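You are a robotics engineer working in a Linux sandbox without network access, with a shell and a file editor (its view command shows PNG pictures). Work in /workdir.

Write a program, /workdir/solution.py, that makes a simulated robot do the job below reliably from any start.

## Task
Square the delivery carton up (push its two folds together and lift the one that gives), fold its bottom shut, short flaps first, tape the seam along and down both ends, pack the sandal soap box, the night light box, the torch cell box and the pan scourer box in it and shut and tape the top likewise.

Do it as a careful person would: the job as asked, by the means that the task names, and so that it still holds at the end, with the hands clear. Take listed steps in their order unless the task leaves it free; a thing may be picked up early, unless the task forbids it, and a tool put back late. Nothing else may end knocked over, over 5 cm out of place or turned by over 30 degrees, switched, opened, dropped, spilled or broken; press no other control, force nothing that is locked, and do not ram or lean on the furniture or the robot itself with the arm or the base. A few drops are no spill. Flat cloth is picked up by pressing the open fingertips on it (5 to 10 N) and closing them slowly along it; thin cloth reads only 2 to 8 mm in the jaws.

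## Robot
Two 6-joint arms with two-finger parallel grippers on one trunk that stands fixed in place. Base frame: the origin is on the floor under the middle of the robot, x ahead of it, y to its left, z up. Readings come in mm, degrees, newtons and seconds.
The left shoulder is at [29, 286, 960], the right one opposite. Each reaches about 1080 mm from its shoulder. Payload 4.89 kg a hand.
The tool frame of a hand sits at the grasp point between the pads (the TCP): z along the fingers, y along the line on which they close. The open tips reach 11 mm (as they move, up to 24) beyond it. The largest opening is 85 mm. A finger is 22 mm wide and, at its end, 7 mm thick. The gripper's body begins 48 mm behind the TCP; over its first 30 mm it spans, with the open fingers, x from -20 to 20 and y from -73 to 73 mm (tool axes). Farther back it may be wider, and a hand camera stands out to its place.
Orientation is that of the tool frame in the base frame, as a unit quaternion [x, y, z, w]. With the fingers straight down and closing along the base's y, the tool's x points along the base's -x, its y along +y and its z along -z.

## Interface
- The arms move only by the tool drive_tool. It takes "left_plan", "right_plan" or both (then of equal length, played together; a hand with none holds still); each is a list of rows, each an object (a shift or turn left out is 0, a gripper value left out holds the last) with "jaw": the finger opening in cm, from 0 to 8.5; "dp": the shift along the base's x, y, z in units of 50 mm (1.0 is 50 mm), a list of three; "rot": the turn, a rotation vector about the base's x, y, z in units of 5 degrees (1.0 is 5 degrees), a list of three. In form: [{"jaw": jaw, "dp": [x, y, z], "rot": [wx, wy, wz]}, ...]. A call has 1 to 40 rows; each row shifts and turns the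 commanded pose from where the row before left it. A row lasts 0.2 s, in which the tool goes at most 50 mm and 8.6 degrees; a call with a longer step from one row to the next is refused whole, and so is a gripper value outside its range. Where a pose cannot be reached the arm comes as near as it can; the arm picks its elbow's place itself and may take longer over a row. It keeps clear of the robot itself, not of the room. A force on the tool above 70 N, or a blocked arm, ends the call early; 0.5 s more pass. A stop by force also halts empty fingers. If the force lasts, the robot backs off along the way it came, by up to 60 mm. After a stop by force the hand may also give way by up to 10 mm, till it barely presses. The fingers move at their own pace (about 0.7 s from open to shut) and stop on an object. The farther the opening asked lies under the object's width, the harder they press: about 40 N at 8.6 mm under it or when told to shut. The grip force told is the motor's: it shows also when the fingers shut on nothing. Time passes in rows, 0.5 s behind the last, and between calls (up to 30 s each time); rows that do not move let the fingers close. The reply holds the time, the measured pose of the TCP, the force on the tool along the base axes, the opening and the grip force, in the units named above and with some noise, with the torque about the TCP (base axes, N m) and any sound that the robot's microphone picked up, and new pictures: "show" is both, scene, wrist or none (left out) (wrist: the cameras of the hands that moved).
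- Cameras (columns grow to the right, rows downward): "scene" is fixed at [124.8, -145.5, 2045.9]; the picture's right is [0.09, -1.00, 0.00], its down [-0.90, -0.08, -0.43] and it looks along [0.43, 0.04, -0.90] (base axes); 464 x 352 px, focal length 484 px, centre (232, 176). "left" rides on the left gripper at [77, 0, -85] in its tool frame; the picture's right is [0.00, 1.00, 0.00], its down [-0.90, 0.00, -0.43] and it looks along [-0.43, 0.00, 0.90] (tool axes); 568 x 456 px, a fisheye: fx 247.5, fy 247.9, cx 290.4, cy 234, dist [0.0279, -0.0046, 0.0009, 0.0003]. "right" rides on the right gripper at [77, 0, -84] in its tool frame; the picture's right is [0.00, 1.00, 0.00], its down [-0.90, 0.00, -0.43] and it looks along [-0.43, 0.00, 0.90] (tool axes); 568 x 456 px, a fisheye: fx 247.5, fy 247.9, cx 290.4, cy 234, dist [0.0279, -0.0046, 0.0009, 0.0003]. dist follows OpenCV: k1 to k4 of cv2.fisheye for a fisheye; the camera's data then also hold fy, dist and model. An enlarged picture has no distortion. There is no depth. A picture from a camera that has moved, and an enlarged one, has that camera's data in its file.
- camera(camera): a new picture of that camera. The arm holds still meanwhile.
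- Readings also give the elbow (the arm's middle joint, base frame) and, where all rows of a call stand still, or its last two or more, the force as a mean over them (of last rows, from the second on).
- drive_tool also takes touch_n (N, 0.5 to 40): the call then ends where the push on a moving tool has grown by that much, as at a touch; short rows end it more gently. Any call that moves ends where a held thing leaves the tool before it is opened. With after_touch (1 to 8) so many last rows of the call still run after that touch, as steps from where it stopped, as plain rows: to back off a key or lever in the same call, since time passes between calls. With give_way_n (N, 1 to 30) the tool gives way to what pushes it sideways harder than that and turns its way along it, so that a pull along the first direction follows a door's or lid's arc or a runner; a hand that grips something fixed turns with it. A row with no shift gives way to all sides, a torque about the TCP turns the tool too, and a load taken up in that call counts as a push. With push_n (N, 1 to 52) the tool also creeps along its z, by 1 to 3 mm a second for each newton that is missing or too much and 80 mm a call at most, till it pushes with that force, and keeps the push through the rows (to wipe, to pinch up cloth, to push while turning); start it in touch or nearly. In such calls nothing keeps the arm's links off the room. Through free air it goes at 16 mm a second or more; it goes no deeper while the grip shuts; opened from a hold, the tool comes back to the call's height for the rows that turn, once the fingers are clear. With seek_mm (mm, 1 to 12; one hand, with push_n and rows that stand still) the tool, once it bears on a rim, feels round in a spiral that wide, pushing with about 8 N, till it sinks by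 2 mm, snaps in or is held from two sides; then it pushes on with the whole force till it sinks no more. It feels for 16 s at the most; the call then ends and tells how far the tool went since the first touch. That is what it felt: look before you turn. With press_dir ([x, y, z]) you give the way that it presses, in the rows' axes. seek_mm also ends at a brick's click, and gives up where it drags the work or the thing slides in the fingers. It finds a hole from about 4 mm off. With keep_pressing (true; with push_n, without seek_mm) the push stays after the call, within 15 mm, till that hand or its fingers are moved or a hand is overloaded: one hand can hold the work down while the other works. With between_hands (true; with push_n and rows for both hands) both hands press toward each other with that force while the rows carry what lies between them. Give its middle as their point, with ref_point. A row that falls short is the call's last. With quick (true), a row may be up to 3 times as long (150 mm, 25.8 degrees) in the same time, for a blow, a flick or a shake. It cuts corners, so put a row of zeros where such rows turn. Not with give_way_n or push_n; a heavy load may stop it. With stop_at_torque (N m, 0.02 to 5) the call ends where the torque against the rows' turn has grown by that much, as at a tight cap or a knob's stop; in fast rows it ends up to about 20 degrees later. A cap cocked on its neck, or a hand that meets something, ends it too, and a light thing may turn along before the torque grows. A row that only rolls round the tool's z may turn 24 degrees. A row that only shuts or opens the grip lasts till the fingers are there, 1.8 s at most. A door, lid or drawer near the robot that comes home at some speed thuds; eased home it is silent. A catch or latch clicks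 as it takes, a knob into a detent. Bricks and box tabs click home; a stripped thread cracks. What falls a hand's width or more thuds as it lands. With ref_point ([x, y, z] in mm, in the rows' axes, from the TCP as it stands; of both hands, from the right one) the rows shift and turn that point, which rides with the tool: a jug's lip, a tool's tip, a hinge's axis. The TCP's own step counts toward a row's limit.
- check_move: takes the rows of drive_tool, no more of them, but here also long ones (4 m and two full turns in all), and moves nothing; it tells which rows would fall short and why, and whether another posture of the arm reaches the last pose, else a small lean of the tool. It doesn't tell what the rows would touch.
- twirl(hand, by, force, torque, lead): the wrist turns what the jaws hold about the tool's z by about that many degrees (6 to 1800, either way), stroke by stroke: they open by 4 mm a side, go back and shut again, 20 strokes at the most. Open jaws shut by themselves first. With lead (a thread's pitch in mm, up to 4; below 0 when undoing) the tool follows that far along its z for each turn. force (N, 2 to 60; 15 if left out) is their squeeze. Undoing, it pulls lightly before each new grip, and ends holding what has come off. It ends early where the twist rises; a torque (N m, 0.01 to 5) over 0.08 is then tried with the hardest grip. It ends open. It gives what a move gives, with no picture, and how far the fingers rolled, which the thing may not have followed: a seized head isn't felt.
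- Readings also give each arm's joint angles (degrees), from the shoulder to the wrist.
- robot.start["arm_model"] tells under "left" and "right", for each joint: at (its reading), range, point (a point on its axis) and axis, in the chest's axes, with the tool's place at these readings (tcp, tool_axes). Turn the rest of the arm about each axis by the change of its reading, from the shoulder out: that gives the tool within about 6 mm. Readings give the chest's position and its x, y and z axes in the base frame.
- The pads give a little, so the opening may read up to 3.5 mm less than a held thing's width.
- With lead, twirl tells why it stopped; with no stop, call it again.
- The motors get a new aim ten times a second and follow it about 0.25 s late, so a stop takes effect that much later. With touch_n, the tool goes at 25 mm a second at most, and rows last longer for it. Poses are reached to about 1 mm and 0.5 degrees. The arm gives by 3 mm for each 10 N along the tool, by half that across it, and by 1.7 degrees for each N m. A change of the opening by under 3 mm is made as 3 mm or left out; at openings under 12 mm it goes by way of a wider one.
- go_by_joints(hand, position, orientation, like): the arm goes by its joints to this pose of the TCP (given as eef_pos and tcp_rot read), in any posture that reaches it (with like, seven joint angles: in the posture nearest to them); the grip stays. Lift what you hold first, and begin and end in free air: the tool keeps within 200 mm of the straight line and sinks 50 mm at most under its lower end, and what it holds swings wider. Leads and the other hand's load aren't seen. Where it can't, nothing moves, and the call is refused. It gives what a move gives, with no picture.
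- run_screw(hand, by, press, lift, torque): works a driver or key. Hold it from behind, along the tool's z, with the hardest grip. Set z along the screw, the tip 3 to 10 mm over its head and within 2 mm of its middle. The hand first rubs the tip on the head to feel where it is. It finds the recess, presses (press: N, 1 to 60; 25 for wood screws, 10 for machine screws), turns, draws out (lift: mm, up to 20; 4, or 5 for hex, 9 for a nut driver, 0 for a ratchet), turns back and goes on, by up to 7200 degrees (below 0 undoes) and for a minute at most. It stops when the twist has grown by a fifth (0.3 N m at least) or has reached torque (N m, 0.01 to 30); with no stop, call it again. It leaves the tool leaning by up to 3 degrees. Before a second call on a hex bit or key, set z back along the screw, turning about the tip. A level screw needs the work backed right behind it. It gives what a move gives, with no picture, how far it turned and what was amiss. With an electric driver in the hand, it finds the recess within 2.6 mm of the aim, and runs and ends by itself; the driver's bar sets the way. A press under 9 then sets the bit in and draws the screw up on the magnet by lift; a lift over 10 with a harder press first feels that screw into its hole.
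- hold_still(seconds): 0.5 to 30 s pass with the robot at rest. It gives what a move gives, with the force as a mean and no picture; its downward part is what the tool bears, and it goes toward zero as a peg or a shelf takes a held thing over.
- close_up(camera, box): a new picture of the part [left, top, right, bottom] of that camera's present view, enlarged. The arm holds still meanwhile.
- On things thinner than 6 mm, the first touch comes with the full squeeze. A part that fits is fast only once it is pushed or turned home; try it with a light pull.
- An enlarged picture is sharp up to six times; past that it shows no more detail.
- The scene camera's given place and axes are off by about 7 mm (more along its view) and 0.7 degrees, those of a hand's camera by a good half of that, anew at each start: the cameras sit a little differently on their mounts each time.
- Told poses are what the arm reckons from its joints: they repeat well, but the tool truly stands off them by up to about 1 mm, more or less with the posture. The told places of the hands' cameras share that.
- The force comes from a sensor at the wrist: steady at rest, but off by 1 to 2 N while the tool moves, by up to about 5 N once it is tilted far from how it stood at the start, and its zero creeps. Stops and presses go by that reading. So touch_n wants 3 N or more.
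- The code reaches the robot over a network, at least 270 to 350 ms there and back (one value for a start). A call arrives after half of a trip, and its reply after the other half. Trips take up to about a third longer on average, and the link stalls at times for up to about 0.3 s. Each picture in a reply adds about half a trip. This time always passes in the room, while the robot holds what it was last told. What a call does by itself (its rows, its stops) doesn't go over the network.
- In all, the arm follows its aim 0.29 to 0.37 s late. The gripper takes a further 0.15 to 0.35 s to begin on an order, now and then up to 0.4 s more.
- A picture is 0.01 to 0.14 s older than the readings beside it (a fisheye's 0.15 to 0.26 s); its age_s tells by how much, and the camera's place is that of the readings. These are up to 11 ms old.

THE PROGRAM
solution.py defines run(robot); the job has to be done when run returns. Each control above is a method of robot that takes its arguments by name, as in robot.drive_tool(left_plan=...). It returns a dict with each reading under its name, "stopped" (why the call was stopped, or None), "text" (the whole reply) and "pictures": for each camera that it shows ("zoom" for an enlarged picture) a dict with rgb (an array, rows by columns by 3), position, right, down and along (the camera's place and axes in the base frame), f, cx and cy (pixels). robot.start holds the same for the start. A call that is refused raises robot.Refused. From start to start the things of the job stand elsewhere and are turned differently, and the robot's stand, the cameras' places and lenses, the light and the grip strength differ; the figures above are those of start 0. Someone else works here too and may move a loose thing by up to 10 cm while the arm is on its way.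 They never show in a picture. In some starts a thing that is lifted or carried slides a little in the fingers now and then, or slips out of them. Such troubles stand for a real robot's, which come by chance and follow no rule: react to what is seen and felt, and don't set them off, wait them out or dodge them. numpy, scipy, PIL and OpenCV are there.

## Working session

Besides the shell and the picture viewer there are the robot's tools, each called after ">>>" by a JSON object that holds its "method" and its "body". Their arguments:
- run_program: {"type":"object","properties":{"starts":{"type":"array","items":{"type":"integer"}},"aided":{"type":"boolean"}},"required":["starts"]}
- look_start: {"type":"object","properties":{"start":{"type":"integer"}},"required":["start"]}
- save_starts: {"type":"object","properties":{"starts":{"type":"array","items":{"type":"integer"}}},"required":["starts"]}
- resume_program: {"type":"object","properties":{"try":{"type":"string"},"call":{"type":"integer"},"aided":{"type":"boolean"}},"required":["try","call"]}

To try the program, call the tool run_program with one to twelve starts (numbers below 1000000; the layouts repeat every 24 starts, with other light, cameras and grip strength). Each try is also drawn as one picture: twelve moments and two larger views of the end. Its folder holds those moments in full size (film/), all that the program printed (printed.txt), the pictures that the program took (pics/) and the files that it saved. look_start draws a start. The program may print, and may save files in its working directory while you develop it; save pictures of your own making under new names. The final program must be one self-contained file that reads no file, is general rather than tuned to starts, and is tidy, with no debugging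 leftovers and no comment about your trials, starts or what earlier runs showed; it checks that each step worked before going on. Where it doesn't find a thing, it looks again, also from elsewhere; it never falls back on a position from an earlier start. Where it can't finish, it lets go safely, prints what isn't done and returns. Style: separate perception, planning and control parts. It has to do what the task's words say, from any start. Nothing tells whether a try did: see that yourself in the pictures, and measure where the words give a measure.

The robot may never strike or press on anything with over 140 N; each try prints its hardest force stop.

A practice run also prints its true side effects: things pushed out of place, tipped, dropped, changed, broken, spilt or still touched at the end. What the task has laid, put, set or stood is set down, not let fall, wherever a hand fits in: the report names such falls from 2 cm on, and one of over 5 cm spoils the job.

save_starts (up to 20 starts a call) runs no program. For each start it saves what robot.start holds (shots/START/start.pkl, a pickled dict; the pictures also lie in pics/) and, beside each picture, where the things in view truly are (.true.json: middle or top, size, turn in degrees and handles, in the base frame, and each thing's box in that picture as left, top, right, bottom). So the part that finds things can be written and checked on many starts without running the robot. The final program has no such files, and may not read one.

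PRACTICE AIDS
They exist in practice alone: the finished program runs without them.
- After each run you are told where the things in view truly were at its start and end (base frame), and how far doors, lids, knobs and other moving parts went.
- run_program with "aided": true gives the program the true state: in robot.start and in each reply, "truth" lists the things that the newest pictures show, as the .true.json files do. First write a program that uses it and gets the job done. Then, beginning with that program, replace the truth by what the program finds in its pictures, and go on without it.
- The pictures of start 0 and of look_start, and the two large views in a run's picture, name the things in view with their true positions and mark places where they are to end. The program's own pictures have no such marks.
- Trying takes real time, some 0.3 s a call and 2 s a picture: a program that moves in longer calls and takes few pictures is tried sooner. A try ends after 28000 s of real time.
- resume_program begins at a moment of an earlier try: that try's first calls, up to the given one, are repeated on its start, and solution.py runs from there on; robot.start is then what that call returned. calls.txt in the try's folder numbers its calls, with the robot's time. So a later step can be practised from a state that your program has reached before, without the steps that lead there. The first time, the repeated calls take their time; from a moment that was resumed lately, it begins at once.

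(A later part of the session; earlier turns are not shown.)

```bash
cd /workdir && wc -l src/* && cat src/00_head.py src/10_geometry.py src/20_robot.py
```

```text
    18 src/00_head.py
    87 src/10_geometry.py
   102 src/20_robot.py
    98 src/30_shapes.py
   302 src/40_vision.py
   231 src/45_scene.py
   409 src/50_manoeuvres.py
   199 src/55_planner.py
   157 src/60_control.py
   713 src/70_job.py
  2316 total
"""Square up a flat carton, shut and tape its bottom, pack four boxes, shut and tape its top.

Parts: geometry, the robot's model, the things' shapes, perception, planning, control, the job.
Lengths are in mm, angles in degrees, forces in N. A pose is a 4 x 4 matrix in the base frame.
"""
import contextlib
import functools
import heapq
import itertools
import math
import re
from collections import Counter, namedtuple

import cv2
import numpy as np
from scipy.spatial import ConvexHull
from scipy.spatial.transform import Rotation

# ======================================================================================
# Geometry
# ======================================================================================
X, Y, Z = np.eye(3)
HANDS = ("left", "right")


class Failed(Exception):
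    """A step of the job could not be done."""


def sind(angle):
    return np.sin(np.radians(angle))


def cosd(angle):
    return np.cos(np.radians(angle))


def unit(v):
    v = np.asarray(v, float)
    return v / (np.linalg.norm(v, axis=-1, keepdims=True) + 1e-12)


def dot(a, b):
    return (a * b).sum(-1)


def wrap(angle, period=360):
    return (angle + period / 2) % period - period / 2


def heading(azimuth):
    return np.stack([cosd(azimuth), sind(azimuth), 0.0 * np.asarray(azimuth)], -1)


def pose_of(point, x, z):
    """Poses at `point` with the z axis along `z` and the x axis as near to `x` as can be."""
    point, x, z = np.broadcast_arrays(np.asarray(point, float), x, unit(z))
    x = unit(x - z * dot(x, z)[..., None])
    pose = np.zeros(point.shape[:-1] + (4, 4))
    pose[..., :3, :] = np.stack([x, np.cross(z, x), z, point], -1)
    pose[..., 3, 3] = 1
    return pose


def shift(v):
    return pose_of(v, X, Z)


def turn(rotvec):
    pose = np.eye(4)
    pose[:3, :3] = Rotation.from_rotvec(np.asarray(rotvec, float), degrees=True).as_matrix()
    return pose


def planar(place, height):
    """Poses of things that stand level at places (x, y, yaw)."""
    place = np.asarray(place, float)
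    return pose_of(place[..., :3] * [1, 1, 0] + height * Z, heading(place[..., 2]), Z)


def place_of(pose):
    return np.array([pose[0, 3], pose[1, 3], math.degrees(math.atan2(pose[1, 0], pose[0, 0]))])


def apply(pose, points):
    """Points [n, 3] carried by poses [..., 4, 4], as [..., n, 3]."""
    return points @ np.swapaxes(pose[..., :3, :3], -1, -2) + pose[..., None, :3, 3]


def difference(a, b):
    """Shift and rotation vector, along the base axes, that lead from pose a to pose b."""
    return b[:3, 3] - a[:3, 3], Rotation.from_matrix(b[:3, :3] @ a[:3, :3].T).as_rotvec(degrees=True)


def blend(a, b, t):
    move, rotvec = difference(a, b)
    pose = turn(rotvec * t) @ a
    pose[:3, 3] = a[:3, 3] + move * t
    return pose


def grid(*axes):
    return np.array(list(itertools.product(*axes)), float)


# ======================================================================================
# The robot's model: joints, and balls that cover each arm (the left mirrors the right)
# ======================================================================================
SHOULDER = np.array([60.0, -420.0, 960.0])
SIDESTEP, UPPER_ARM, FOREARM, WRIST, TOOL = 134.0, 425.0, 392.0, 100.0, 242.0
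JOINT_LOW = np.array([-120, -48, 12, -64, 12, -173])
JOINT_HIGH = np.array([120, 110, 158, 269, 145, 173])
MIRROR = {"left": np.array([1.0, -1.0, 1.0]), "right": np.ones(3)}


def tip_length(jaw):
    """How far the fingertips stand beyond the TCP."""
    return np.interp(jaw, [0, 20, 40, 52, 60, 70, 85], [24, 23.5, 21.7, 20, 18.5, 16, 11])


def inverse_kinematics(hand, pose):
    """Joint angles (elbow up) for poses, and the room left in reach and joint ranges, as mm."""
    x, z, tcp = (pose[..., :3, k] * MIRROR[hand] for k in (0, 2, 3))
    wrist = tcp - TOOL * z - SHOULDER
    radius = np.hypot(wrist[..., 0], wrist[..., 1])
    q1 = np.degrees(np.arctan2(wrist[..., 1], wrist[..., 0]) - np.arcsin(np.minimum(SIDESTEP / radius, 1)))
    ahead, side = heading(q1), heading(q1 + 90)
    link = unit(np.cross(z, side))
    end = wrist - WRIST * link
    out, up = dot(end, ahead), end[..., 2]
    span = np.hypot(out, up)
    q3 = np.arccos(np.clip((span ** 2 - UPPER_ARM ** 2 - FOREARM ** 2) / (2 * UPPER_ARM * FOREARM), -1, 1))
    q2 = np.arctan2(out, up) - np.arctan2(FOREARM * np.sin(q3), UPPER_ARM + FOREARM * np.cos(q3))
    q4 = q2 + q3 - np.arctan2(-link[..., 2], dot(link, ahead))
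    q5 = np.arccos(np.clip(dot(z, side), -1, 1))
    q6 = np.arctan2(dot(x, np.cross(link, z)), -dot(x, link))
    joints = np.concatenate([q1[..., None], np.degrees(np.stack([q2, q3, q4, q5, q6], -1))], -1)
    within = 4 * np.minimum(joints - JOINT_LOW, JOINT_HIGH - joints).min(-1)
    return joints, np.minimum.reduce([within, UPPER_ARM + FOREARM - 5 - span, radius - SIDESTEP - 15])


def forward_kinematics(hand, joints):
    """Tool poses for joint angles, and the points [..., 9, 3] between which the links run."""
    q1, q2, q3, q4, q5, q6 = np.moveaxis(np.asarray(joints, float)[..., None], -2, 0)
    ahead, side = heading(q1[..., 0]), heading(q1[..., 0] + 90)
    elbow = SHOULDER + UPPER_ARM * (ahead * sind(q2) + Z * cosd(q2))
    end = elbow + FOREARM * (ahead * sind(q2 + q3) + Z * cosd(q2 + q3))
    link = ahead * cosd(q2 + q3 - q4) - Z * sind(q2 + q3 - q4)
    z = side * cosd(q5) + np.cross(side, link) * sind(q5)
    x = -link * cosd(q6) + np.cross(link, z) * sind(q6)
    wrist = end + SIDESTEP * side + WRIST * link
    points = [SHOULDER + 138 * side, elbow + 138 * side, elbow + 7 * side, end + 7 * side,
              end + SIDESTEP * side, end + SIDESTEP * side - 18 * link, wrist,
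              0.96 * elbow + 0.04 * SHOULDER + 180 * side, SHOULDER + 175 * side]
    mirror = MIRROR[hand]
    return pose_of((wrist + TOOL * z) * mirror, x * mirror, z * mirror), np.stack(points, -2) * mirror


LINKS = [(8, 8, 58, 58, 1), (0, 1, 62, 60, 6), (7, 7, 58, 58, 1), (2, 3, 52, 42, 8), (3, 4, 52, 42, 3), (5, 6, 42, 42, 3)]
LINK_MIX = np.array([np.eye(9)[a] * (1 - t) + np.eye(9)[b] * t
                     for a, b, _, _, n in LINKS for t in np.linspace(0, 1, n)])
LINK_RADII = np.concatenate([np.linspace(ra, rb, n) for _, _, ra, rb, n in LINKS])
LINK_BULGES = np.r_[18, 12, np.zeros(6), np.linspace(10, 25, 7), 40, 4, 9, np.full(4, 14), 22]  # the links' housings are not round
ARM = slice(0, len(LINK_RADII) + 2)
FINGERS = slice(len(LINK_RADII) + 9, len(LINK_RADII) + 15)
Body = namedtuple("Body", "centres radii joints room")


def hand_balls(jaw):
    """Wrist, camera, gripper body and fingers as rows of x, y, z, radius in the tool frame."""
    balls = [(0, 0, -258, 41), (0, 0, -200, 41), (0, 0, -140, 40), (0, 0, -85, 28), (81, 0, -98, 19),
             (52, 0, -110, 14), (-37, 0, -100, 19)]
    for depth, out, radius in ((-65, 42 + jaw / 7, 20), (-32, jaw / 2 + 15, 16), (-8, jaw / 2 + 5, 12),
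                               (tip_length(jaw) - 10, jaw / 2 + 3, 11)):
        balls += [(0, out, depth, radius), (0, -out, depth, radius)]
    return np.array(balls, float)


def ball_gaps(a, b, part_a=slice(None), part_b=slice(None)):
    """The gaps between the balls of two bodies (or of parts of them)."""
    pa, pb = a.centres[..., part_a, :], b.centres[..., part_b, :]
    squared = dot(pa, pa)[..., None] + dot(pb, pb)[..., None, :] - 2 * pa @ np.swapaxes(pb, -1, -2)
    return np.sqrt(np.maximum(squared, 0)) - a.radii[part_a, None] - b.radii[part_b]


def arms_gap(a, b, slack=0):
    """The room between two arms. The robot itself stops short of the other arm's links; `slack` is for the hands."""
    gaps = ball_gaps(a, b) - 17
    gaps[..., ARM.stop:, ARM.stop:] += 17 + slack
    return gaps.min((-1, -2))


def arm_body(hand, pose, jaw, load=None):
    """The arm's balls at tool poses, and its room toward its limits and the robot's own body."""
    joints, room = inverse_kinematics(hand, pose)
    local = hand_balls(jaw) if load is None else np.vstack([hand_balls(jaw), load])
    links = LINK_MIX @ forward_kinematics(hand, joints)[1]
    body = Body(np.concatenate([links, apply(pose, local[:, :3])], -2), np.r_[LINK_RADII, local[:, 3]], joints, None)
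    x, y, z = np.moveaxis(body.centres[..., 11:, :], -1, 0)
    plate = np.hypot(np.hypot(np.maximum(x - 185, 0), np.maximum(abs(y) - 540, 0)), np.maximum(z - 797, 0))
    column = np.hypot(np.hypot(x - SHOULDER[0], abs(y) + SHOULDER[1]), np.maximum(z - 965, 0)) - 88
    mast = np.hypot(x + 80, y) - 85
    trunk = (np.minimum.reduce([plate, column, mast]) - body.radii[11:]).min(-1)
    folded = ball_gaps(body, body, slice(1, 5), slice(17, None)).min((-1, -2)) - 22
    return body._replace(room=np.minimum.reduce([room, trunk, folded]))
```

```bash
cd /workdir && cat src/30_shapes.py src/55_planner.py
```

```text
# ======================================================================================
# The things' shapes: lists of convex solids, in frames that lie on the table
# ======================================================================================
# The carton's frame has x along the seam. Its walls' mid-planes are at +-HALF_LENGTH, +-HALF_WIDTH.
HALF_LENGTH, HALF_WIDTH, HALF_WALL, FLAP, CARD = 112.0, 76.5, 51.0, 75.0, 3.4
RIM_ON_FLAPS = 2 * HALF_WALL + FLAP
RIM_ON_BOTTOM = 2 * HALF_WALL + CARD / 2
LYING, ON_FLAPS, ON_BOTTOM = 78.0, RIM_ON_FLAPS - HALF_WALL, RIM_ON_BOTTOM - HALF_WALL  # heights of the walls' middle
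SHORT_DROP = 4.0  # the short flaps hinge this much nearer to the walls' middle than the long ones
FLAT, STILL_FLAT = 2.0, 15.0  # the short walls' angle as delivered, and up to which it counts as that
FLAT_MIDDLE = 75.0  # the flat carton's frame is under its lower long wall; its middle lies here

Goods = namedtuple("Goods", "name size hue")
SOAP = Goods("sandal soap box", (85, 52, 32), (0.27, 0.55))
NIGHT_LIGHT = Goods("night light box", (118, 42, 36), (0.44, -0.46))
TORCH_CELLS = Goods("torch cell box", (104, 52, 28), (-0.11, -0.10))
SCOURER = Goods("pan scourer box", (95, 50, 38), (-0.67, 0.31))
GOODS = (TORCH_CELLS, NIGHT_LIGHT, SOAP, SCOURER)
TRAY_FLOOR = 4.0

# The gun's frame lies under its handle, with x toward the nose and z up as it lies on its side.
GUN_HEIGHT = 29.0
GUN_ROLLER = np.array([234.0, -35.0, 27.5])
ROLLER_RADIUS = 12.0


def cuboid(xs, ys, zs):
    return grid(xs, ys, zs)


def disc(x, y, radius, zs):
    rim = heading(np.arange(0, 360, 18)) * radius + [x, y, 0]
    return np.vstack([rim + z * Z for z in zs])


def panel(start, end, across):
    """A piece of card between two points, reaching `across` (a vector) to both sides."""
    face = unit(np.cross(np.subtract(end, start), across)) * CARD / 2
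    return np.array([np.add(p, a * across + b * face) for p in (start, end) for a in (-1, 1) for b in (-1, 1)])


def tube_shape(angle):
    """The carton with all flaps straight, lying on a long wall, its short walls at `angle`."""
    opened = min(1.0, sind(angle) * 2)
    half, lift = 110 + 2 * opened, Z * 2 * (1 - opened)
    rise = (150 + 3 * opened) * (X * cosd(angle) + Z * sind(angle)) + 2 * lift
    a, b = Z * CARD / 2 - half * X, Z * CARD / 2 + half * X
    solids = []
    for start, end, drop in ((a, b, 0), (a + rise, b + rise, 0),
                             (a + lift, a + rise, SHORT_DROP), (b, b + rise - lift, SHORT_DROP)):
        inset = unit(end - start) * (3.5 + 1.8 * opened)
        solids += [panel(start, end, HALF_WALL * Y), panel(start + inset, end - inset, (HALF_WALL + FLAP - drop) * Y)]
    return solids


def standing_shape(rim, short_a, short_b, long_a, long_b):
    """The carton upright, its four upper flaps folded inward by these angles."""
    u, v, foot = HALF_LENGTH + CARD / 2, HALF_WIDTH + CARD / 2, rim - 2 * HALF_WALL
    flap_u, flap_v = HALF_LENGTH - 5.3, HALF_WIDTH - 5.3
    solids = [cuboid((-u, u), (-v, v), (foot, rim)), cuboid((-flap_u, flap_u), (-v, v), (0, foot + 1)),
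              cuboid((-u, u), (-flap_v, flap_v), (SHORT_DROP, foot + 5))]
    for inward, angle in ((X, short_a), (-X, short_b), (Y, long_a), (-Y, long_b)):
        is_short = inward[0] != 0
        hinge = -inward * [HALF_LENGTH, HALF_WIDTH, 0] + Z * (rim - SHORT_DROP * is_short)
        across = np.cross(Z, inward) * (flap_v if is_short else flap_u)
        solids.append(panel(hinge, hinge + FLAP * (Z * cosd(angle) + inward * sind(angle)), across))
    return solids


def lying_shape(open_side):
    """The carton on a long wall with one end shut, the open end toward y * open_side."""
    pose = shift(Z * (HALF_WIDTH + CARD / 2)) @ turn(-90 * open_side * X) @ shift(-Z * (RIM_ON_BOTTOM - HALF_WALL))
    return [apply(pose, solid) for solid in standing_shape(RIM_ON_BOTTOM, 0, 0, 0, 0)]


def goods_shape(goods):
    length, width, height = goods.size
    return [cuboid((-length / 2, length / 2), (-width / 2, width / 2), (TRAY_FLOOR, TRAY_FLOOR + height))]


def leaflet_face(across, up):
    """Points on the leaflet's leaning face: `across` in mm, `up` as a share of its height."""
    return np.array([(x, -96 + 151 * t, 265 * t) for x in across for t in up])


# The table, and in its frame the wall behind it with the shelf.
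TABLE_HALF = np.array([350.0, 600.0])
WALL_AND_SHELF = [cuboid((360, 650), (-1500, 1500), (-700, 1500)), cuboid((130, 650), (-750, 750), (640, 1500))]
TRAY = [cuboid((-80, 80), (-160, 160), (0, 14))]
LEAFLET = [np.vstack([cuboid((-210, 210), (-96, 96), (0,)), leaflet_face((-210, 210), (1,)),
                      cuboid((-210, 210), (96,), (265,))])]
GUN_HANDLE, TAPE_ROLL = cuboid((-56, 69.5), (-8.8, 8.8), (16, 42)), disc(130.4, 25.8, 52, (4, 54))
GUN_RED = [GUN_HANDLE, disc(130.4, 25.8, 36.8, (52.4, 54.4))]
GUN_LOOKS = [("red", GUN_RED), ("roll", [TAPE_ROLL] + GUN_RED)]
# Upside down, its handle lies lower and its plate hides most of the roll.
UPTURNED_GUN_LOOKS = [("red", [GUN_HANDLE - 7 * Z]), ("roll", [TAPE_ROLL[TAPE_ROLL[:, 1] > 35] * [1, -1, 1], GUN_HANDLE - 7 * Z])]
GUN_BALLS = np.array([(-40, 0, 29, 20), (0, 0, 29, 20), (60, 0, 29, 20), (130, 26, 29, 59), (185, -12, 27, 36), (228, -32, 27, 31)], float)
GUN_BULK = [cuboid((-58, 80), (-12, 12), (0, 46)), cuboid((76, 184), (-30, 79), (0, 58)), cuboid((180, 247), (-48, 20), (0, 55))]
# ======================================================================================
# Planning: clearances, the choice of manoeuvres and places, and routes through free air
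# ======================================================================================
AMPLE, SCANT, ROUTE_GAP = 25.0, 8.0, 15.0
DETOURS = np.array([(0, 0, 70), (0, 0, 160), (-130, 0, 50)])
Roadmap = namedtuple("Roadmap", "ends moves lengths remaining")
REST = {"left": pose_of([430, 330, 1180], -X, -Z), "right": pose_of([430, -560, 1180], -X, -Z)}


class Obstacles:
    """Convex solids as their faces' planes."""

    def __init__(self, solids):
        faces = [np.unique(ConvexHull(solid).equations.round(3), axis=0) for solid in solids]
        most = max(map(len, faces), default=1)
        padded = [np.vstack([f, np.repeat(f[:1], most - len(f), 0)]) for f in faces]
        self.planes = np.array(padded + [[[0, 0, 0, 999]] * most], np.float32)

    def gaps(self, centres, radii=0.0):
        """The gaps of balls [..., n, 3] to the solids; a little short by their edges."""
        beyond = centres.astype(np.float32) @ self.planes[..., :3].reshape(-1, 3).T + self.planes[..., 3].ravel()
        return beyond.reshape(*centres.shape[:-1], *self.planes.shape[:2]).max(-1).min(-1) - radii

    def gap(self, centres, radii=0.0):
        return self.gaps(centres, radii).min(-1)


class Space:
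    """The room as it is believed to be. `handled` may be touched by the hands; `absent` is not there."""

    def __init__(self, scene, handled=None, reserved=(), absent=()):
        def solids(things):
            return [apply(scene.pose(thing), solid) for thing in things for solid in thing.solids()]

        present = [thing for thing in scene.things() if thing not in absent]
        self.scene, self.idle = scene, {hand: arm_body(hand, REST[hand], 85) for hand in HANDS}
        self.handled = Obstacles(solids([thing for thing in present if thing is handled]))
        self.others = Obstacles(solids([thing for thing in present if thing is not handled]) + list(reserved))

    def gaps(self, body, touching=False):
        """The gaps of an arm's balls to the things and the table, which the fingers may be `touching`."""
        radii = body.radii + np.pad(LINK_BULGES, (0, len(body.radii) - len(LINK_BULGES)))
        gaps = body.centres[..., 2] - radii - self.scene.height
        if touching:
            gaps[..., FINGERS.start:] = np.inf
        gaps[..., ARM] = np.minimum(gaps[..., ARM], self.handled.gaps(body.centres[..., ARM, :], radii[ARM]))
        return np.minimum(gaps, self.others.gaps(body.centres, radii))

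    def margin(self, body, touching=False):
        return np.minimum(body.room, self.gaps(body, touching).min(-1))

    def margins(self, manoeuvre, frames):
        """How much room a manoeuvre leaves when it is done in each of the frames [n, 4, 4]."""
        keys = {hand: [] for hand in manoeuvre.jaws}
        for phase, share in itertools.product(manoeuvre.phases.values(), (0, 0.35, 0.7, 1)):
            if share == 1 or max(map(len, phase.values())) > 3:
                for hand, poses in keys.items():
                    poses.append(phase[hand][round(share * (len(phase[hand]) - 1))] if hand in phase else poses[-1])
        bodies = [arm_body(hand, frames[:, None] @ np.array(poses), manoeuvre.jaws[hand], manoeuvre.loads.get(hand))
                  for hand, poses in keys.items()]
        margins = [self.margin(body, touching=True).min(-1) for body in bodies]
        margins += [180 - abs(np.diff(body.joints, axis=-2)).max((-1, -2), initial=0) for body in bodies]
        idle = [self.idle[hand] for hand in HANDS if hand not in keys]
        margins.append(arms_gap(*bodies, *idle, manoeuvre.slack).min(-1))
        if manoeuvre.swept is not None:
            margins.append(self.others.gap(apply(frames, manoeuvre.swept)) + 10)
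        return np.minimum.reduce(margins)

    def best(self, options, frame, now=None):
        """The roomiest option, carried into the base frame, and its margin. Of equals, the one nearest to `now`."""
        def effort(option):
            hover = option.phases["hover"]
            return sum(abs(inverse_kinematics(hand, frame @ hover[hand][0])[0] - inverse_kinematics(hand, now[hand])[0]).max()
                       for hand in hover) if now else 0

        margins = [self.margins(option, frame[None])[0] for option in options]
        merits = [min(margin, AMPLE) + min(margin, SCANT) - option.cost - 0.03 * effort(option) - k * min(0.15, 5 / len(options))
                  for k, (margin, option) in enumerate(zip(margins, options))]
        option = options[np.argmax(merits)]
        phases = {name: {hand: frame @ poses for hand, poses in phase.items()} for name, phase in option.phases.items()}
        return option._replace(phases=phases), margins[np.argmax(merits)]

    def paired(self, steps, frame):
        """Two-handed options, made of the roomiest of each hand's."""
        tops = [sorted(options, key=lambda option: -min(self.margins(option, frame[None])[0], AMPLE))[:2] for options in steps]
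        return [joined(*pair) for pair in itertools.product(*tops)]

    def room_for(self, steps, frame):
        return min(max(self.margins(option, frame[None])[0] for option in options) for options in steps)

    def ranked_places(self, places, solids, steps, gap):
        """Of `places`, listed by preference, those where a shape stands free and all steps can be done, best first.

        A step is a list of options. Yields places with their margins.
        """
        outline_points = np.vstack([np.vstack(solids)] + [(solid + np.roll(solid, k, 0)) / 2 for solid in solids for k in (1, 2, 4)])
        frames = planar(places, self.scene.height)
        footing = AMPLE + np.minimum(self.scene.room_on_table(apply(frames, np.vstack(solids))).min(-1) - 5, 0) / 2.5
        places, frames, footing = (values[footing > 0] for values in (places, frames, footing))
        later = []
        for first in range(0, len(places), 150):
            chunk = slice(first, first + 150)
            margins = np.minimum(self.others.gap(apply(frames[chunk], outline_points)) - gap + AMPLE / 2, footing[chunk])
            for options in steps:
                reached = np.full(len(margins), -999.0)
                for option in options:
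                    wanting = (margins > 0) & (reached < margins)
                    if wanting.any():
                        reached[wanting] = np.maximum(reached[wanting], self.margins(option, frames[chunk][wanting]))
                margins = np.minimum(margins, reached)
            yield from ((place, margin) for place, margin in zip(places[chunk], margins) if margin >= AMPLE)
            later += [(place, margin) for place, margin in zip(places[chunk], margins) if 0 < margin < AMPLE]
        yield from sorted(later, key=lambda entry: -entry[1])

    def route(self, starts, goals, jaws, loads, still):
        """Both hands' poses along a way, by the joints, from `starts` to `goals` that keeps clear of everything.

        The hands named in `still` make no detours.
        """
        random = np.random.default_rng(0)
        for scattered in (0, 5, 12):
            detours = np.vstack([DETOURS, random.normal([-50, 0, 60], 110, (scattered, 3))])
            way = common_way(*(self._roadmap(hand, starts[hand], goals[hand], jaws[hand], loads.get(hand),
                                             None if hand in still else detours) for hand in HANDS))
            if way:
                return way
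        raise Failed("there is no clear way for the arms")

    def _roadmap(self, hand, start, goal, jaw, load, detours):
        """An arm's clear moves between stations; the first two stations are its start and its goal."""
        ends = arm_body(hand, np.array([start, goal]), jaw, load)
        stations = ends.joints
        if detours is not None:
            others = arm_body(hand, np.vstack([REST[hand][None], shift(detours) @ start, shift(detours) @ goal]), jaw, load)
            stations = np.vstack([stations, others.joints[self.margin(others) > 0]])
        first, second = np.triu_indices(len(stations))
        t = np.linspace(0, 1, 25)[:, None]
        poses = forward_kinematics(hand, (1 - t) * stations[first, None] + t * stations[second, None])[0]
        body = arm_body(hand, poses, jaw, load)
        wanted = wanted_gaps(body.centres, ends.centres, self.margin(ends))
        clear = ((self.gaps(body) >= wanted).all(-1) & (body.room >= wanted.max(-1))).all(-1)
        travels = np.linalg.norm(np.diff(body.centres, axis=1), axis=-1).max(-1).sum(-1)
        moves, lengths = {}, np.full((len(stations),) * 2, np.inf)
        for k in np.flatnonzero(clear):
            for key, order in (((first[k], second[k]), 1), ((second[k], first[k]), -1)):
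                moves[key], lengths[key] = (poses[k, ::order], body._replace(centres=body.centres[k, ::order])), travels[k]
        remaining = lengths[:, 1]
        for _ in stations:
            remaining = (lengths + remaining).min(-1)
        return Roadmap(ends, moves, lengths, remaining)


def wanted_gaps(centres, end_centres, end_gaps):
    """The gaps that balls [..., n, 3] should keep along a way. Near its two ends they may be as small as the least there."""
    away = np.linalg.norm(centres[..., None, :, :] - end_centres, axis=-1)
    return np.minimum(ROUTE_GAP, (end_gaps[:, None] - 4 + 0.08 * away).min(-2))


def common_way(left, right):
    """The shortest way through both arms' roadmaps on which they keep clear of each other, or None."""
    end_centres, end_gaps = np.hstack([left.ends.centres, right.ends.centres]), arms_gap(left.ends, right.ends)
    queue, reached = [(0, 0, ((0, 0), (0, 0)))], set()
    for _ in range(6000):
        if not queue:
            break
        _, cost, way = heapq.heappop(queue)
        (i, j), (k, m) = way[-2:]
        if (k, m) in reached:
            continue
        a, b = left.moves[i, k][1], right.moves[j, m][1]
        if (arms_gap(a, b) < wanted_gaps(np.hstack([a.centres, b.centres]), end_centres, end_gaps).max(-1)).any():
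            continue
        if (k, m) == (1, 1):
            return {hand: np.vstack([roadmap.moves[key][0] for key in zip(stations[1:], stations[2:])])
                    for hand, roadmap, stations in zip(HANDS, (left, right), zip(*way))}
        reached.add((k, m))
        costs = cost + 40 + left.lengths[k][:, None] + right.lengths[m]
        totals = costs + left.remaining[:, None] + right.remaining
        for station in map(tuple, np.argwhere(np.isfinite(totals)).tolist()):
            if station not in reached:
                heapq.heappush(queue, (totals[station], costs[station], way + (station,)))
    return None


def overhead_way(starts, goals):
    """The direct way by the joints, for hands that are high above everything."""
    t = np.linspace(0, 1, 49)[:, None]
    return {hand: forward_kinematics(hand, (1 - t) * inverse_kinematics(hand, starts[hand])[0]
                                     + t * inverse_kinematics(hand, goals[hand])[0])[0] for hand in HANDS}


def places_near(place, reach, step, yaws, pivot=0.0):
    """Places about `place`, the nearest first. `pivot` is the shape's middle along its x."""
    steps = np.arange(-reach, reach + 1, step)
    offsets = grid(steps, steps, np.asarray(yaws) - place[2])
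    offsets = offsets[np.argsort(np.linalg.norm(offsets * [1, 1, 2], axis=1), kind="stable")]
    return place + offsets + pivot * (heading(place[2]) - heading(place[2] + offsets[:, 2]))
```

```bash
cd /workdir && cat src/50_manoeuvres.py
```

```text
# ======================================================================================
# Planning: the manoeuvres, each in the frame of the thing that it handles
# ======================================================================================
# `phases` maps a name to each hand's poses; the first phase hovers clear of the thing.
# `swept` holds points that the thing passes; `slack` lets the two hands' balls overlap;
# `cost` is how much more room than the others' an option must leave to be chosen.
Manoeuvre = namedtuple("Manoeuvre", "phases jaws loads swept slack cost", defaults=({}, None, 0, 0))
SIDES = {"left": -1, "right": 1}  # the end of the carton, along its x, at which each hand works


def fingertip(point, z, x, jaw, edge=0.0):
    """Tool poses that put the fingertips' middle, moved by `edge` along the tool's x, at points."""
    return pose_of(point, x, z).reshape(-1, 4, 4) @ shift([-edge, 0, -tip_length(jaw)])


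def leaning(lean, toward):
    """The tool's z when it points down and, by `lean`, toward a level direction."""
    return toward * sind(lean) - Z * cosd(lean)


def column(values):
    return np.array(values, float).reshape(-1, 1)


def both(make, *args):
    return {hand: make(side, *args) for hand, side in SIDES.items()}


def moved(poses, *shifts):
    """The last of the poses, shifted by each of the vectors."""
    return shift(np.array(shifts, float)) @ poses[-1]


FEELING_SPOTS = np.array([(x, y, 0) for x in (-170, 0, 150, 320) for y in (-185, -80, 0, 80, 185) if abs(x - 75) > 100 or abs(y) > 125])


def feeling_options(spots):
    """A fingertip comes down on the table at one of these spots beside the flat carton."""
    return [Manoeuvre({"hover": {hand: fingertip(spot + 110 * Z, -Z, x, 60)}, "ready": {hand: fingertip(spot + 25 * Z, -Z, x, 60)}},
                      {hand: 60}) for spot in spots for hand, side in SIDES.items() for x in (side * X, -Y)]


def dragging_steps(target):
    """Each hand's options to press on the flat carton and slide it to `target`."""
    middle = shift(FLAT_MIDDLE * X)
    frames = np.array([blend(middle, target @ middle, t) for t in np.linspace(0, 1, 9)])
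    swept = apply(frames, grid(np.linspace(-185, 185, 9), np.linspace(-126, 126, 5), [8])).reshape(-1, 3)

    def option(hand, y, lean, wrist_side, camera):
        def at(*heights):
            point = SIDES[hand] * 125 * X + y * Y + Z * (column(heights) + 11 * sind(lean))
            return fingertip(point, leaning(lean, -wrist_side), camera * wrist_side, 60)
        phases = {"hover": frames[0] @ at(120), "press": frames[0] @ at(22, 9), "drag": frames @ at(9), "leave": frames[-1] @ at(120)}
        return Manoeuvre({name: {hand: poses} for name, poses in phases.items()}, {hand: 60}, swept=swept)

    return [[option(hand, *stance) for stance in itertools.product((0, -60, 60), (0, 20), (side * X, -Y), (1, -1))]
            for hand, side in SIDES.items()]


def squaring(shove, angle):
    """The left fingers stop one fold; the right ones push the other, lift it and carry it far past upright.

    Only the fingertips' edges touch, at the hinges: pushed on their outer corners, the folds do not give.
    The carton, open by `angle` so far, may be shoved along meanwhile to give the left hand room to lean.
    """
    first = FLAT if angle < STILL_FLAT else min(angle - 8, 80)

    def slide(angles):
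        return np.interp(angles, [max(first, 20), max(first + 15, 60)], [0, shove])

    def left(angles):
        angles = column(angles)
        lean = np.interp(angles, [10, 40, 70, 95], [9, 16, 16, 28])
        corner = X * (slide(angles) - 110 - 3.6 * sind(angles)) + Z * (0.3 + 22 * sind(lean))
        return fingertip(corner, leaning(lean, X), -X, 60, -11)

    def right(angles, squeeze):
        angles = column(angles)
        fold = X * (slide(angles) + 110) + 4 * Z + (150 - column(squeeze)) * (X * cosd(angles) + Z * sind(angles))
        return fingertip(fold, leaning(np.clip((angles - 90) / 2, 0, 30), X), X, 60, -11)

    stop, push = left(first), right(first, 0)
    apart, above = (6, 130) if first == FLAT else (30, 200)
    phases = {"hover": dict(left=moved(stop, [-apart, 0, above]), right=moved(push, [2 * apart, 0, above - push[0, 2, 3] + 20])),
              "ready": dict(left=moved(stop, [-apart, 0, 25], [-apart, 0, 0]), right=moved(push, [apart + 2, 0, 25], [apart + 2, 0, 0]))}
    if first == FLAT:
        angles = [FLAT, FLAT, 7, 10, 10, 20]
        phases["squeeze"] = dict(left=left(angles), right=right(angles, [0, 4, 5, 8, 19, 10]))
    else:
        phases["squeeze"] = dict(left=stop, right=right(first, 4))
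    up = np.linspace(max(first, 20), 95, 16)
    phases["lift"] = dict(left=left(up), right=right(up, np.interp(up, [20, 30, 45, 60], [10, 8, 6, 5])))
    phases["let go"] = dict(left=moved(left(95), [-15, 0, 10], [-60, 0, 170]))
    phases["bend"] = dict(right=right(np.linspace(99, 135.5, 10), 4))
    phases["leave"] = dict(right=np.vstack([right([128, 120, 112, 104, 95, 85], [3, 2, 1, 1, 1, 0]), moved(right(85, 0), [15, 0, 30], [30, 0, 70])]))
    flat, leant = grid(np.linspace(-110, 262 + shove / 2, 9), (-126, 0, 126), [8]), grid([-1], (-126, 0, 126), [1])
    swept = np.vstack([flat] + [X * (shove - 114) + leant * [t, 1, t] for t in (20, 50, 80, 108)])
    return Manoeuvre(phases, dict(left=60, right=60), swept=swept, cost=shove / 10)


def squaring_options(angle):
    return [squaring(shove, angle) for shove in (0, 40, 80)]


# The hands clamp the carton by its end walls. A stance is the camera's side (1 is outward),
# the tool's angle to the seam and its roll off the vertical; each hand chooses its own.
CLAMP_ROLLS = {1: (-45, -20, -65), -1: (45, 70, 25), 0: (0, -25, -50, 25)}  # for so many quarter turns


def stances(turns):
    return [(camera, angle, roll) for camera, angle in ((1, 40), (-1, 40), (-1, 58)) for roll in CLAMP_ROLLS[turns]]


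def clamp(hand, stance, gap, height=0.0):
    """Fingertips against an end wall, `gap` from the carton's middle."""
    camera, angle, roll = stance
    outward, back = SIDES[hand] * X, Z * cosd(roll) + Y * sind(roll)
    point = outward * column(gap) + Z * column(height)
    return fingertip(point, -outward * cosd(angle) - back * sind(angle), camera * back, 70, 11 * camera)


def clamping(hand, stance, height):
    """Phases that close in on a carton whose walls' middle is at `height`, or leave it when played backward."""
    return {"hover": {hand: clamp(hand, stance, 165, height + 110)}, "near": {hand: clamp(hand, stance, [135, 116], height)},
            "squeeze": {hand: clamp(hand, stance, 107.5, height)}}


def landing_steps(height, turns):
    """What a place must leave room for if the carton is to be set down there after so many quarter turns."""
    return [[Manoeuvre(clamping(hand, np.add(stance, [0, 0, 90 * turns]), height), {hand: 70}) for stance in stances(turns)]
            for hand in HANDS]


def carrying_steps(height, target, target_height, turns):
    """Each hand's options to lift the carton, give it quarter turns about its x and set it down at `target`."""
    lift = shift(Z * (175 if turns else height + 25))
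    frames = np.array([blend(lift, target @ lift, t) @ turn(-90 * turns * t * X) for t in np.linspace(0, 1, 13)])
    low, size = min(height, 126), np.array([114, 126, 78] if height == LYING else [114, 78, 126])
    swept = apply(frames, np.maximum(grid(*[(-1, -0.5, 0, 0.5, 1)] * 3) * size, [-999, -999, -low])).reshape(-1, 3)

    def option(hand, stance):
        phases = clamping(hand, stance, height)
        phases["carry"] = {hand: frames @ clamp(hand, stance, 107.5)}
        down = clamping(hand, np.add(stance, [0, 0, 90 * turns]), target_height - 1)
        for name, like in (("lower", "squeeze"), ("release", "near"), ("leave", "hover")):
            phases[name] = {hand: target @ down[like][hand][::-1]}
        return Manoeuvre(phases, {hand: 70}, swept=swept)

    return [[option(hand, stance) for stance in stances(turns)] for hand in HANDS]


def joined(a, b):
    """Two hands' manoeuvres as one."""
    return a._replace(phases={name: {**a.phases[name], **b.phases[name]} for name in a.phases}, jaws={**a.jaws, **b.jaws})


def on_flap(hinge, inward, angles, radius):
    """Points on a flap that is folded inward by `angles`, and the normals of its outer face."""
    return (hinge + radius * (Z * cosd(angles) + inward * sind(angles)), Z * sind(angles) - inward * cosd(angles))


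def short_folding_options(rim, bend=153):
    """The short flaps are bent far in, so that they stay level when they spring back."""
    def push(side, angles):
        point, normal = on_flap(side * HALF_LENGTH * X + (rim - SHORT_DROP) * Z, -side * X, column(angles), 52)
        z = leaning(10, -side * X)
        across = abs(dot(normal, np.cross(Y, z)))[:, None]
        return fingertip(point + (CARD / 2 + 11 * across) * normal, z, side * X, 0)

    return [Manoeuvre({"hover": both(lambda s: moved(push(s, 0), [35 * s, 0, 90])),
                       "ready": both(lambda s: moved(push(s, 0), [16 * s, 0, 40], [12 * s, 0, 0])),
                       "fold": both(push, np.arange(0, 111, 5)),
                       "bend": both(push, np.linspace(113, bend, 11)),
                       "leave": both(lambda s: np.vstack([push(s, np.linspace(145, 60, 9)), moved(push(s, 60), [25 * s, 0, 110])]))},
                      dict(left=0, right=0))]


def long_folding_options(rim):
    """Both long flaps are pushed shut at once, so that the carton does not slide."""
    def push(side, flap, angles):
        angles = column(angles)
        radius = np.interp(angles, [0, 60], [58, 52])
        past_middle = np.interp(angles, [55, 85], [10, 0])  # the leaning fingers meet the flap above their tips
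        point, normal = on_flap(flap * side * HALF_WIDTH * Y + rim * Z, -flap * side * Y, angles, radius)
        cos, sin = cosd(angles), np.maximum(sind(angles), 0)
        stand_off = CARD / 2 + (7 + 6 * cos) * cos + 11 * sind(28) * sin
        return fingertip(point + stand_off * normal - side * past_middle * X, leaning(28, -side * X), side * X, 0)

    return [Manoeuvre({"hover": both(lambda s: moved(push(s, flap, -35), [45 * s, 0, 100])),
                       "ready": both(lambda s: moved(push(s, flap, -35), [15 * s, 8 * s * flap, 35], [0, 8 * s * flap, 0])),
                       "begin": both(push, flap, np.arange(-35, 36, 5)),
                       "fold": both(push, flap, np.linspace(40, 95, 12)),
                       "leave": both(lambda s: np.vstack([push(s, flap, np.linspace(88, 30, 7)),
                                                          moved(push(s, flap, 30), [45 * s, 15 * s * flap, 80])]))},
                      dict(left=0, right=0), slack=45) for flap in (1, -1)]


def splaying_options(rim):
    """The long flaps are bent outward from within, to let the packing hand's camera pass."""
    def push(side, flap, angles):
        angles = column(angles)
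        point, normal = on_flap(flap * side * HALF_WIDTH * Y + rim * Z, -flap * side * Y, angles, 58)
        stand_off = 9 * cosd(angles) - 5 * sind(angles)
        return fingertip(point - stand_off * normal - 10 * side * X, leaning(28, -side * X), side * X, 0)

    return [Manoeuvre({"hover": both(lambda s: moved(push(s, flap, 0), [45 * s, -15 * s * flap, 95])),
                       "ready": both(lambda s: moved(push(s, flap, 0), [15 * s, -15 * s * flap, 35], [0, -12 * s * flap, 0])),
                       "bend": both(push, flap, np.arange(0, -46, -5)),
                       "leave": both(lambda s: np.vstack([push(s, flap, [-30, -15, 0]), moved(push(s, flap, 0), [45 * s, 0, 95])]))},
                      dict(left=0, right=0), slack=45) for flap in (1, -1)]


# ---- the tape gun ----
START_LEAN, END_LEAN = 4.0, 52.0
TAIL = 45.0  # how far the tape runs down an end wall: not quite to its middle, where the other seam's tape ends
BLADE_LEAN, CUT_TIPS = 42.0, (0, 4, 8, 12, 16)  # the blade meets the far wall at this lean; the gun is tipped on by these angles
Leg = namedtuple("Leg", "points normals leans forces")


def gun_grip(tilt, along=44):
    """The tool's pose in the gun's frame when it holds the handle, `tilt` off the handle's line."""
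    return pose_of([along, 0, GUN_HEIGHT + 3], X * sind(tilt) + Z * cosd(tilt), X * cosd(tilt) - Z * sind(tilt))


TAPING_GRIP = gun_grip(45)
FETCHING_GRIPS = [gun_grip(tilt) for tilt in (45, 52, 65, 80, 100)]


def load_of(balls, grip):
    """Balls of a thing's frame in the frame of the tool that holds it at `grip`."""
    return np.column_stack([apply(np.linalg.inv(grip), balls[:, :3]), balls[:, 3]])


def gun_handling_options(grips):
    return [Manoeuvre({"hover": dict(right=moved([grip], [-25, 0, 85])), "reach": dict(right=moved([grip], 40 * Z, 0 * Z)),
                       "lift": dict(right=moved([grip], 110 * Z))}, dict(right=50)) for grip in grips]


def gun_spinning_options(grip, new_grips):
    """In the base frame: the left hand takes the hanging gun by its handle's end, spins it and gives it back."""
    end, back = pose_of([-36, 0, GUN_HEIGHT - 4], -Z, X)[None], shift(-75 * Z)
    spun = end @ turn(180 * Z)
    options = []
    for point, lean, azimuth, way, new_grip in itertools.product(grid((420, 540), (0, 130), (1080, 1160)), (0, 20), (-120, -150), (1, -1), new_grips):
        frame = pose_of(point, leaning(lean, -Y), heading(azimuth) + Z * sind(lean))
        phases = {"hover": dict(left=end @ back, right=grip[None]), "reach": dict(left=end),
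                  "stand back": dict(right=np.array([grip, new_grip]) @ back),
                  "spin": dict(left=end @ np.array([turn(angle * way * Z) for angle in (45, 90, 135, 180)])),
                  "take": dict(right=new_grip[None]), "leave": dict(left=spun @ back)}
        options.append(Manoeuvre({name: {hand: frame @ poses for hand, poses in phase.items()} for name, phase in phases.items()},
                                 dict(left=50, right=50), swept=apply(frame, grid((80, 160, 250), (-90, 0, 90), (-60, 30, 120)))))
    return options


def gun_sliding_options(bulk, target):
    """The gun is slid over the table to `target`. Where room is short it is taken steeply, from ahead or by its handle's end."""
    frames = np.array([blend(np.eye(4), target, t) for t in np.linspace(0, 1, 9)])
    swept, options = apply(frames, np.vstack(bulk)).reshape(-1, 3), []
    for along, tilt, cost in ((44, 45, 0), (44, 80, 0), (44, 105, 18), (-30, 45, 25), (-30, 80, 25)):
        grip = gun_grip(tilt, along) @ turn(180 * (tilt > 90) * Z)
        taking, = gun_handling_options([grip])
        phases = {"hover": taking.phases["hover"], "reach": taking.phases["reach"], "slide": dict(right=frames @ grip),
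                  "leave": dict(right=target @ taking.phases["hover"]["right"])}
        options.append(taking._replace(phases=phases, swept=swept, cost=cost))
    return options


def roller_track(rim):
    """The roller's way up one end wall, along the seam and down the other, in legs.

    The long flaps end short of the walls, so each edge is a pair of steps. The roller climbs them only
    when it trails, and would lodge between them on its way down if it were pressed on there.
    """
    end, flap_end, top = HALF_LENGTH + CARD / 2, HALF_LENGTH - 5.3, rim + CARD / 2
    stations = {  # x, depth under the top, the normal's angle, the gun's lean and the force
        "press": [(end, TAIL, 0, START_LEAN, 7.5)],
        "up": [(end, 12, 0, 12, 7.5)],
        "onto": [(end, 5, 0, 14, 7.5), (end, 5, 45, 14, 8), (flap_end, 0, 35, 14, 8), (flap_end, 0, 90, 14, 5.5), (90, 0, 90, 14, 9)],
        "near third": [(35, 0, 90, 5, 11)],
        "middle third": [(-35, 0, 90, 25, 11)],
        "far third": [(-90, 0, 90, END_LEAN, 10)],
        "over": [(-flap_end, 0, 90, END_LEAN, 9), (-flap_end, 0, 110, END_LEAN, 6), (-end, 3, 135, END_LEAN, -4),
                 (-end, 7, 180, END_LEAN, -3), (-end, 9, 180, END_LEAN, 8.5), (-end, 14, 180, END_LEAN, 8.5)],
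        "half down": [(-end, 30, 180, END_LEAN, 8.5)],
        "down": [(-end, TAIL, 180, END_LEAN, 8.5)]}
    for tip in CUT_TIPS:
        stations["cut", tip] = [(-end - 0.35 * tip, TAIL - 0.2 * tip, 180, BLADE_LEAN - tip, 8.5)]
    track, last = {}, stations["press"][0]
    for name, goals in stations.items():
        rows = [last]
        for goal in goals:
            rows.append(np.linspace(last, goal, 2 + int(np.max(abs(np.subtract(goal, last)) / [20, 20, 15, 4, 20])))[1:])
            last = goal
        x, depth, angle, lean, force = np.vstack(rows).T[..., None]
        track[name] = Leg(X * x + Z * (top - depth), X * cosd(angle) + Z * sind(angle), lean, force)
    return track


def gun_poses(leg, grip, stand_off=0.0):
    """Tool poses that hold the roller `stand_off` away from a leg of its track."""
    centres = leg.points + leg.normals * (ROLLER_RADIUS + stand_off)
    return pose_of(centres, leaning(leg.leans, X), -Y) @ shift(-GUN_ROLLER) @ grip


def tape_start_options(rim, grip):
    """The left fingers hold both long flaps down ahead of the gun, which tapes up its end wall and a third of the seam."""
    track, options = roller_track(rim), []
    start = gun_poses(track["press"], grip, 30)[:1]
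    for ahead, lean, camera in itertools.product((75, 95), (20, 35), (1, -1)):
        def straddle(heights):
            point = -ahead * X + Z * (rim + CARD / 2 + 11 * sind(lean) + column(heights))
            return fingertip(point, leaning(lean, X), camera * X, 85)
        options.append(Manoeuvre({"hover": dict(left=straddle(110), right=moved(start, [10, 0, 70])),
                                  "hold": dict(left=straddle([45, 0])), "ready": dict(right=start),
                                  "roll": dict(right=np.vstack([gun_poses(track[leg], grip) for leg in ("press", "onto", "near third")])),
                                  "let go": dict(left=moved(straddle(0), [0, 0, 25], [-50, 0, 110]))},
                                 dict(left=85, right=22), dict(right=load_of(GUN_BALLS, grip))))
    return options


def tape_middle_options(rim, grip):
    """The gun runs on alone."""
    middle, far = (dict(right=gun_poses(roller_track(rim)[leg], grip)) for leg in ("middle third", "far third"))
    return [Manoeuvre({"middle third": middle, "far third": far}, dict(right=22), dict(right=load_of(GUN_BALLS, grip)))]


def tape_end_options(rim, grip):
    """The left fingers press on the taped top, behind the gun, while it runs down the far wall and cuts."""
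    track, options = roller_track(rim), []
    edge = gun_poses(track["far third"], grip)[-1:]
    cut = gun_poses(track["cut", CUT_TIPS[-1]], grip)
    for spot, lean, azimuth in itertools.product(((70, 50, 0), (25, 50, 0)), (20, 40), (60, 95, 130, 165)):
        def press(heights):
            point = spot + Z * (rim + CARD / 2 + 11 * sind(lean) + column(heights))
            return fingertip(point, leaning(lean, -heading(azimuth)), heading(azimuth), 20)
        options.append(Manoeuvre({"hover": dict(left=press(70), right=edge), "hold": dict(left=press([15, 0])),
                                  "roll": dict(right=np.vstack([gun_poses(track["down"], grip), cut])),
                                  "away": dict(right=moved(cut, [-30, 0, 5], [-50, 0, 100])),
                                  "let go": dict(left=press([25, 80]))},
                                 dict(left=20, right=22), dict(right=load_of(GUN_BALLS, grip))))
    return options


# ---- the boxes ----
CARTON_FLOOR = 7.2
# Where each box is let go in the carton: along its x, and how high. The short flaps must swing far
# down past them, so the flattest box is pushed on to the end wall and the last one lies on top.
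SLOTS = {TORCH_CELLS.name: (39, CARTON_FLOOR), NIGHT_LIGHT.name: (29, CARTON_FLOOR), SOAP.name: (-35, CARTON_FLOOR),
         SCOURER.name: (2, CARTON_FLOOR + NIGHT_LIGHT.size[2])}
PUSHED_TO = 84.0


def box_grip(goods, camera=1):
    """The tool's pose in a box's frame (at its bottom), with the camera toward the end `camera`."""
    return fingertip(Z * max(goods.size[2] - 20, 11), leaning(10, camera * X), camera * X, goods.size[1])[0]


def picking_options(goods, hand):
    """A box at the edge of the arm's reach is taken with the hand canted; it aligns itself in the fingers."""
    top = shift(Z * goods.size[2])

    def at(camera, cant, *heights):
        canted = shift(TRAY_FLOOR * Z) @ top @ turn(cant * X) @ np.linalg.inv(top)
        return {hand: canted @ shift(Z * column(heights)) @ box_grip(goods, camera)}
    return [Manoeuvre({"hover": at(*way, 75), "reach": at(*way, 25, 0), "lift": at(*way, 20, 100)},
                      {hand: goods.size[1] + 18}, cost=abs(way[1]) / 2)
            for way in itertools.product((1, -1), (0, 8, -8, 16, -16))]


def placing_options(goods, hands):
    x, floor = SLOTS[goods.name]

    def at(hand, camera, *heights):
        return {hand: shift(x * X + Z * column(heights)) @ turn(90 * camera * Z) @ box_grip(goods)}
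    above = RIM_ON_BOTTOM + FLAP + 25
    return [Manoeuvre({"hover": at(*way, above), "enter": at(*way, floor + 50), "lower": at(*way, floor),
                       "leave": at(*way, floor + 30, above)}, {way[0]: goods.size[1] + 6}, cost=10 * (way[0] == "right"))
            for way in itertools.product(hands, (1, -1))]


def pushing_options(goods):
    """Both fingers, side by side, push a box squarely along the carton's floor to the end wall."""
    start, end = (x - goods.size[1] / 2 - 11 for x in (SLOTS[goods.name][0] - 6, PUSHED_TO))

    def at(hand, lean, xs, heights):
        return {hand: fingertip(X * column(xs) + Z * column(heights), leaning(lean, -X), -X, 40)}
    above, low = RIM_ON_BOTTOM + FLAP + 45, CARTON_FLOOR + 10
    return [Manoeuvre({"hover": at(hand, lean, start, above), "enter": at(hand, lean, start, low), "push": at(hand, 0, end, low),
                       "leave": at(hand, 0, [end - 12, end - 20], [low + 10, above])}, {hand: 40}) for lean in (4, 0) for hand in HANDS]


def folding_steps(rim):
    return [short_folding_options(rim), long_folding_options(rim)]


def taping_steps(rim):
    return [options(rim, TAPING_GRIP) for options in (tape_middle_options, tape_end_options, tape_start_options)]


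def lookout_options(hand, target, distance, azimuths):
    """Poses, in the base frame, from which a hand's camera looks at `target`; the best come first."""
    options = []
    for azimuth, elevation, roll in itertools.product(azimuths, (55, 68), (0, 90, -90, 180)):
        z = -heading(azimuth) * cosd(elevation) - Z * sind(elevation)
        pose = pose_of(target - distance * z, Z, z) @ turn(roll * Z) @ shift([-77, 0, 85])
        options.append(Manoeuvre({"hover": {hand: pose[None]}}, {hand: 85}))
    return options
```

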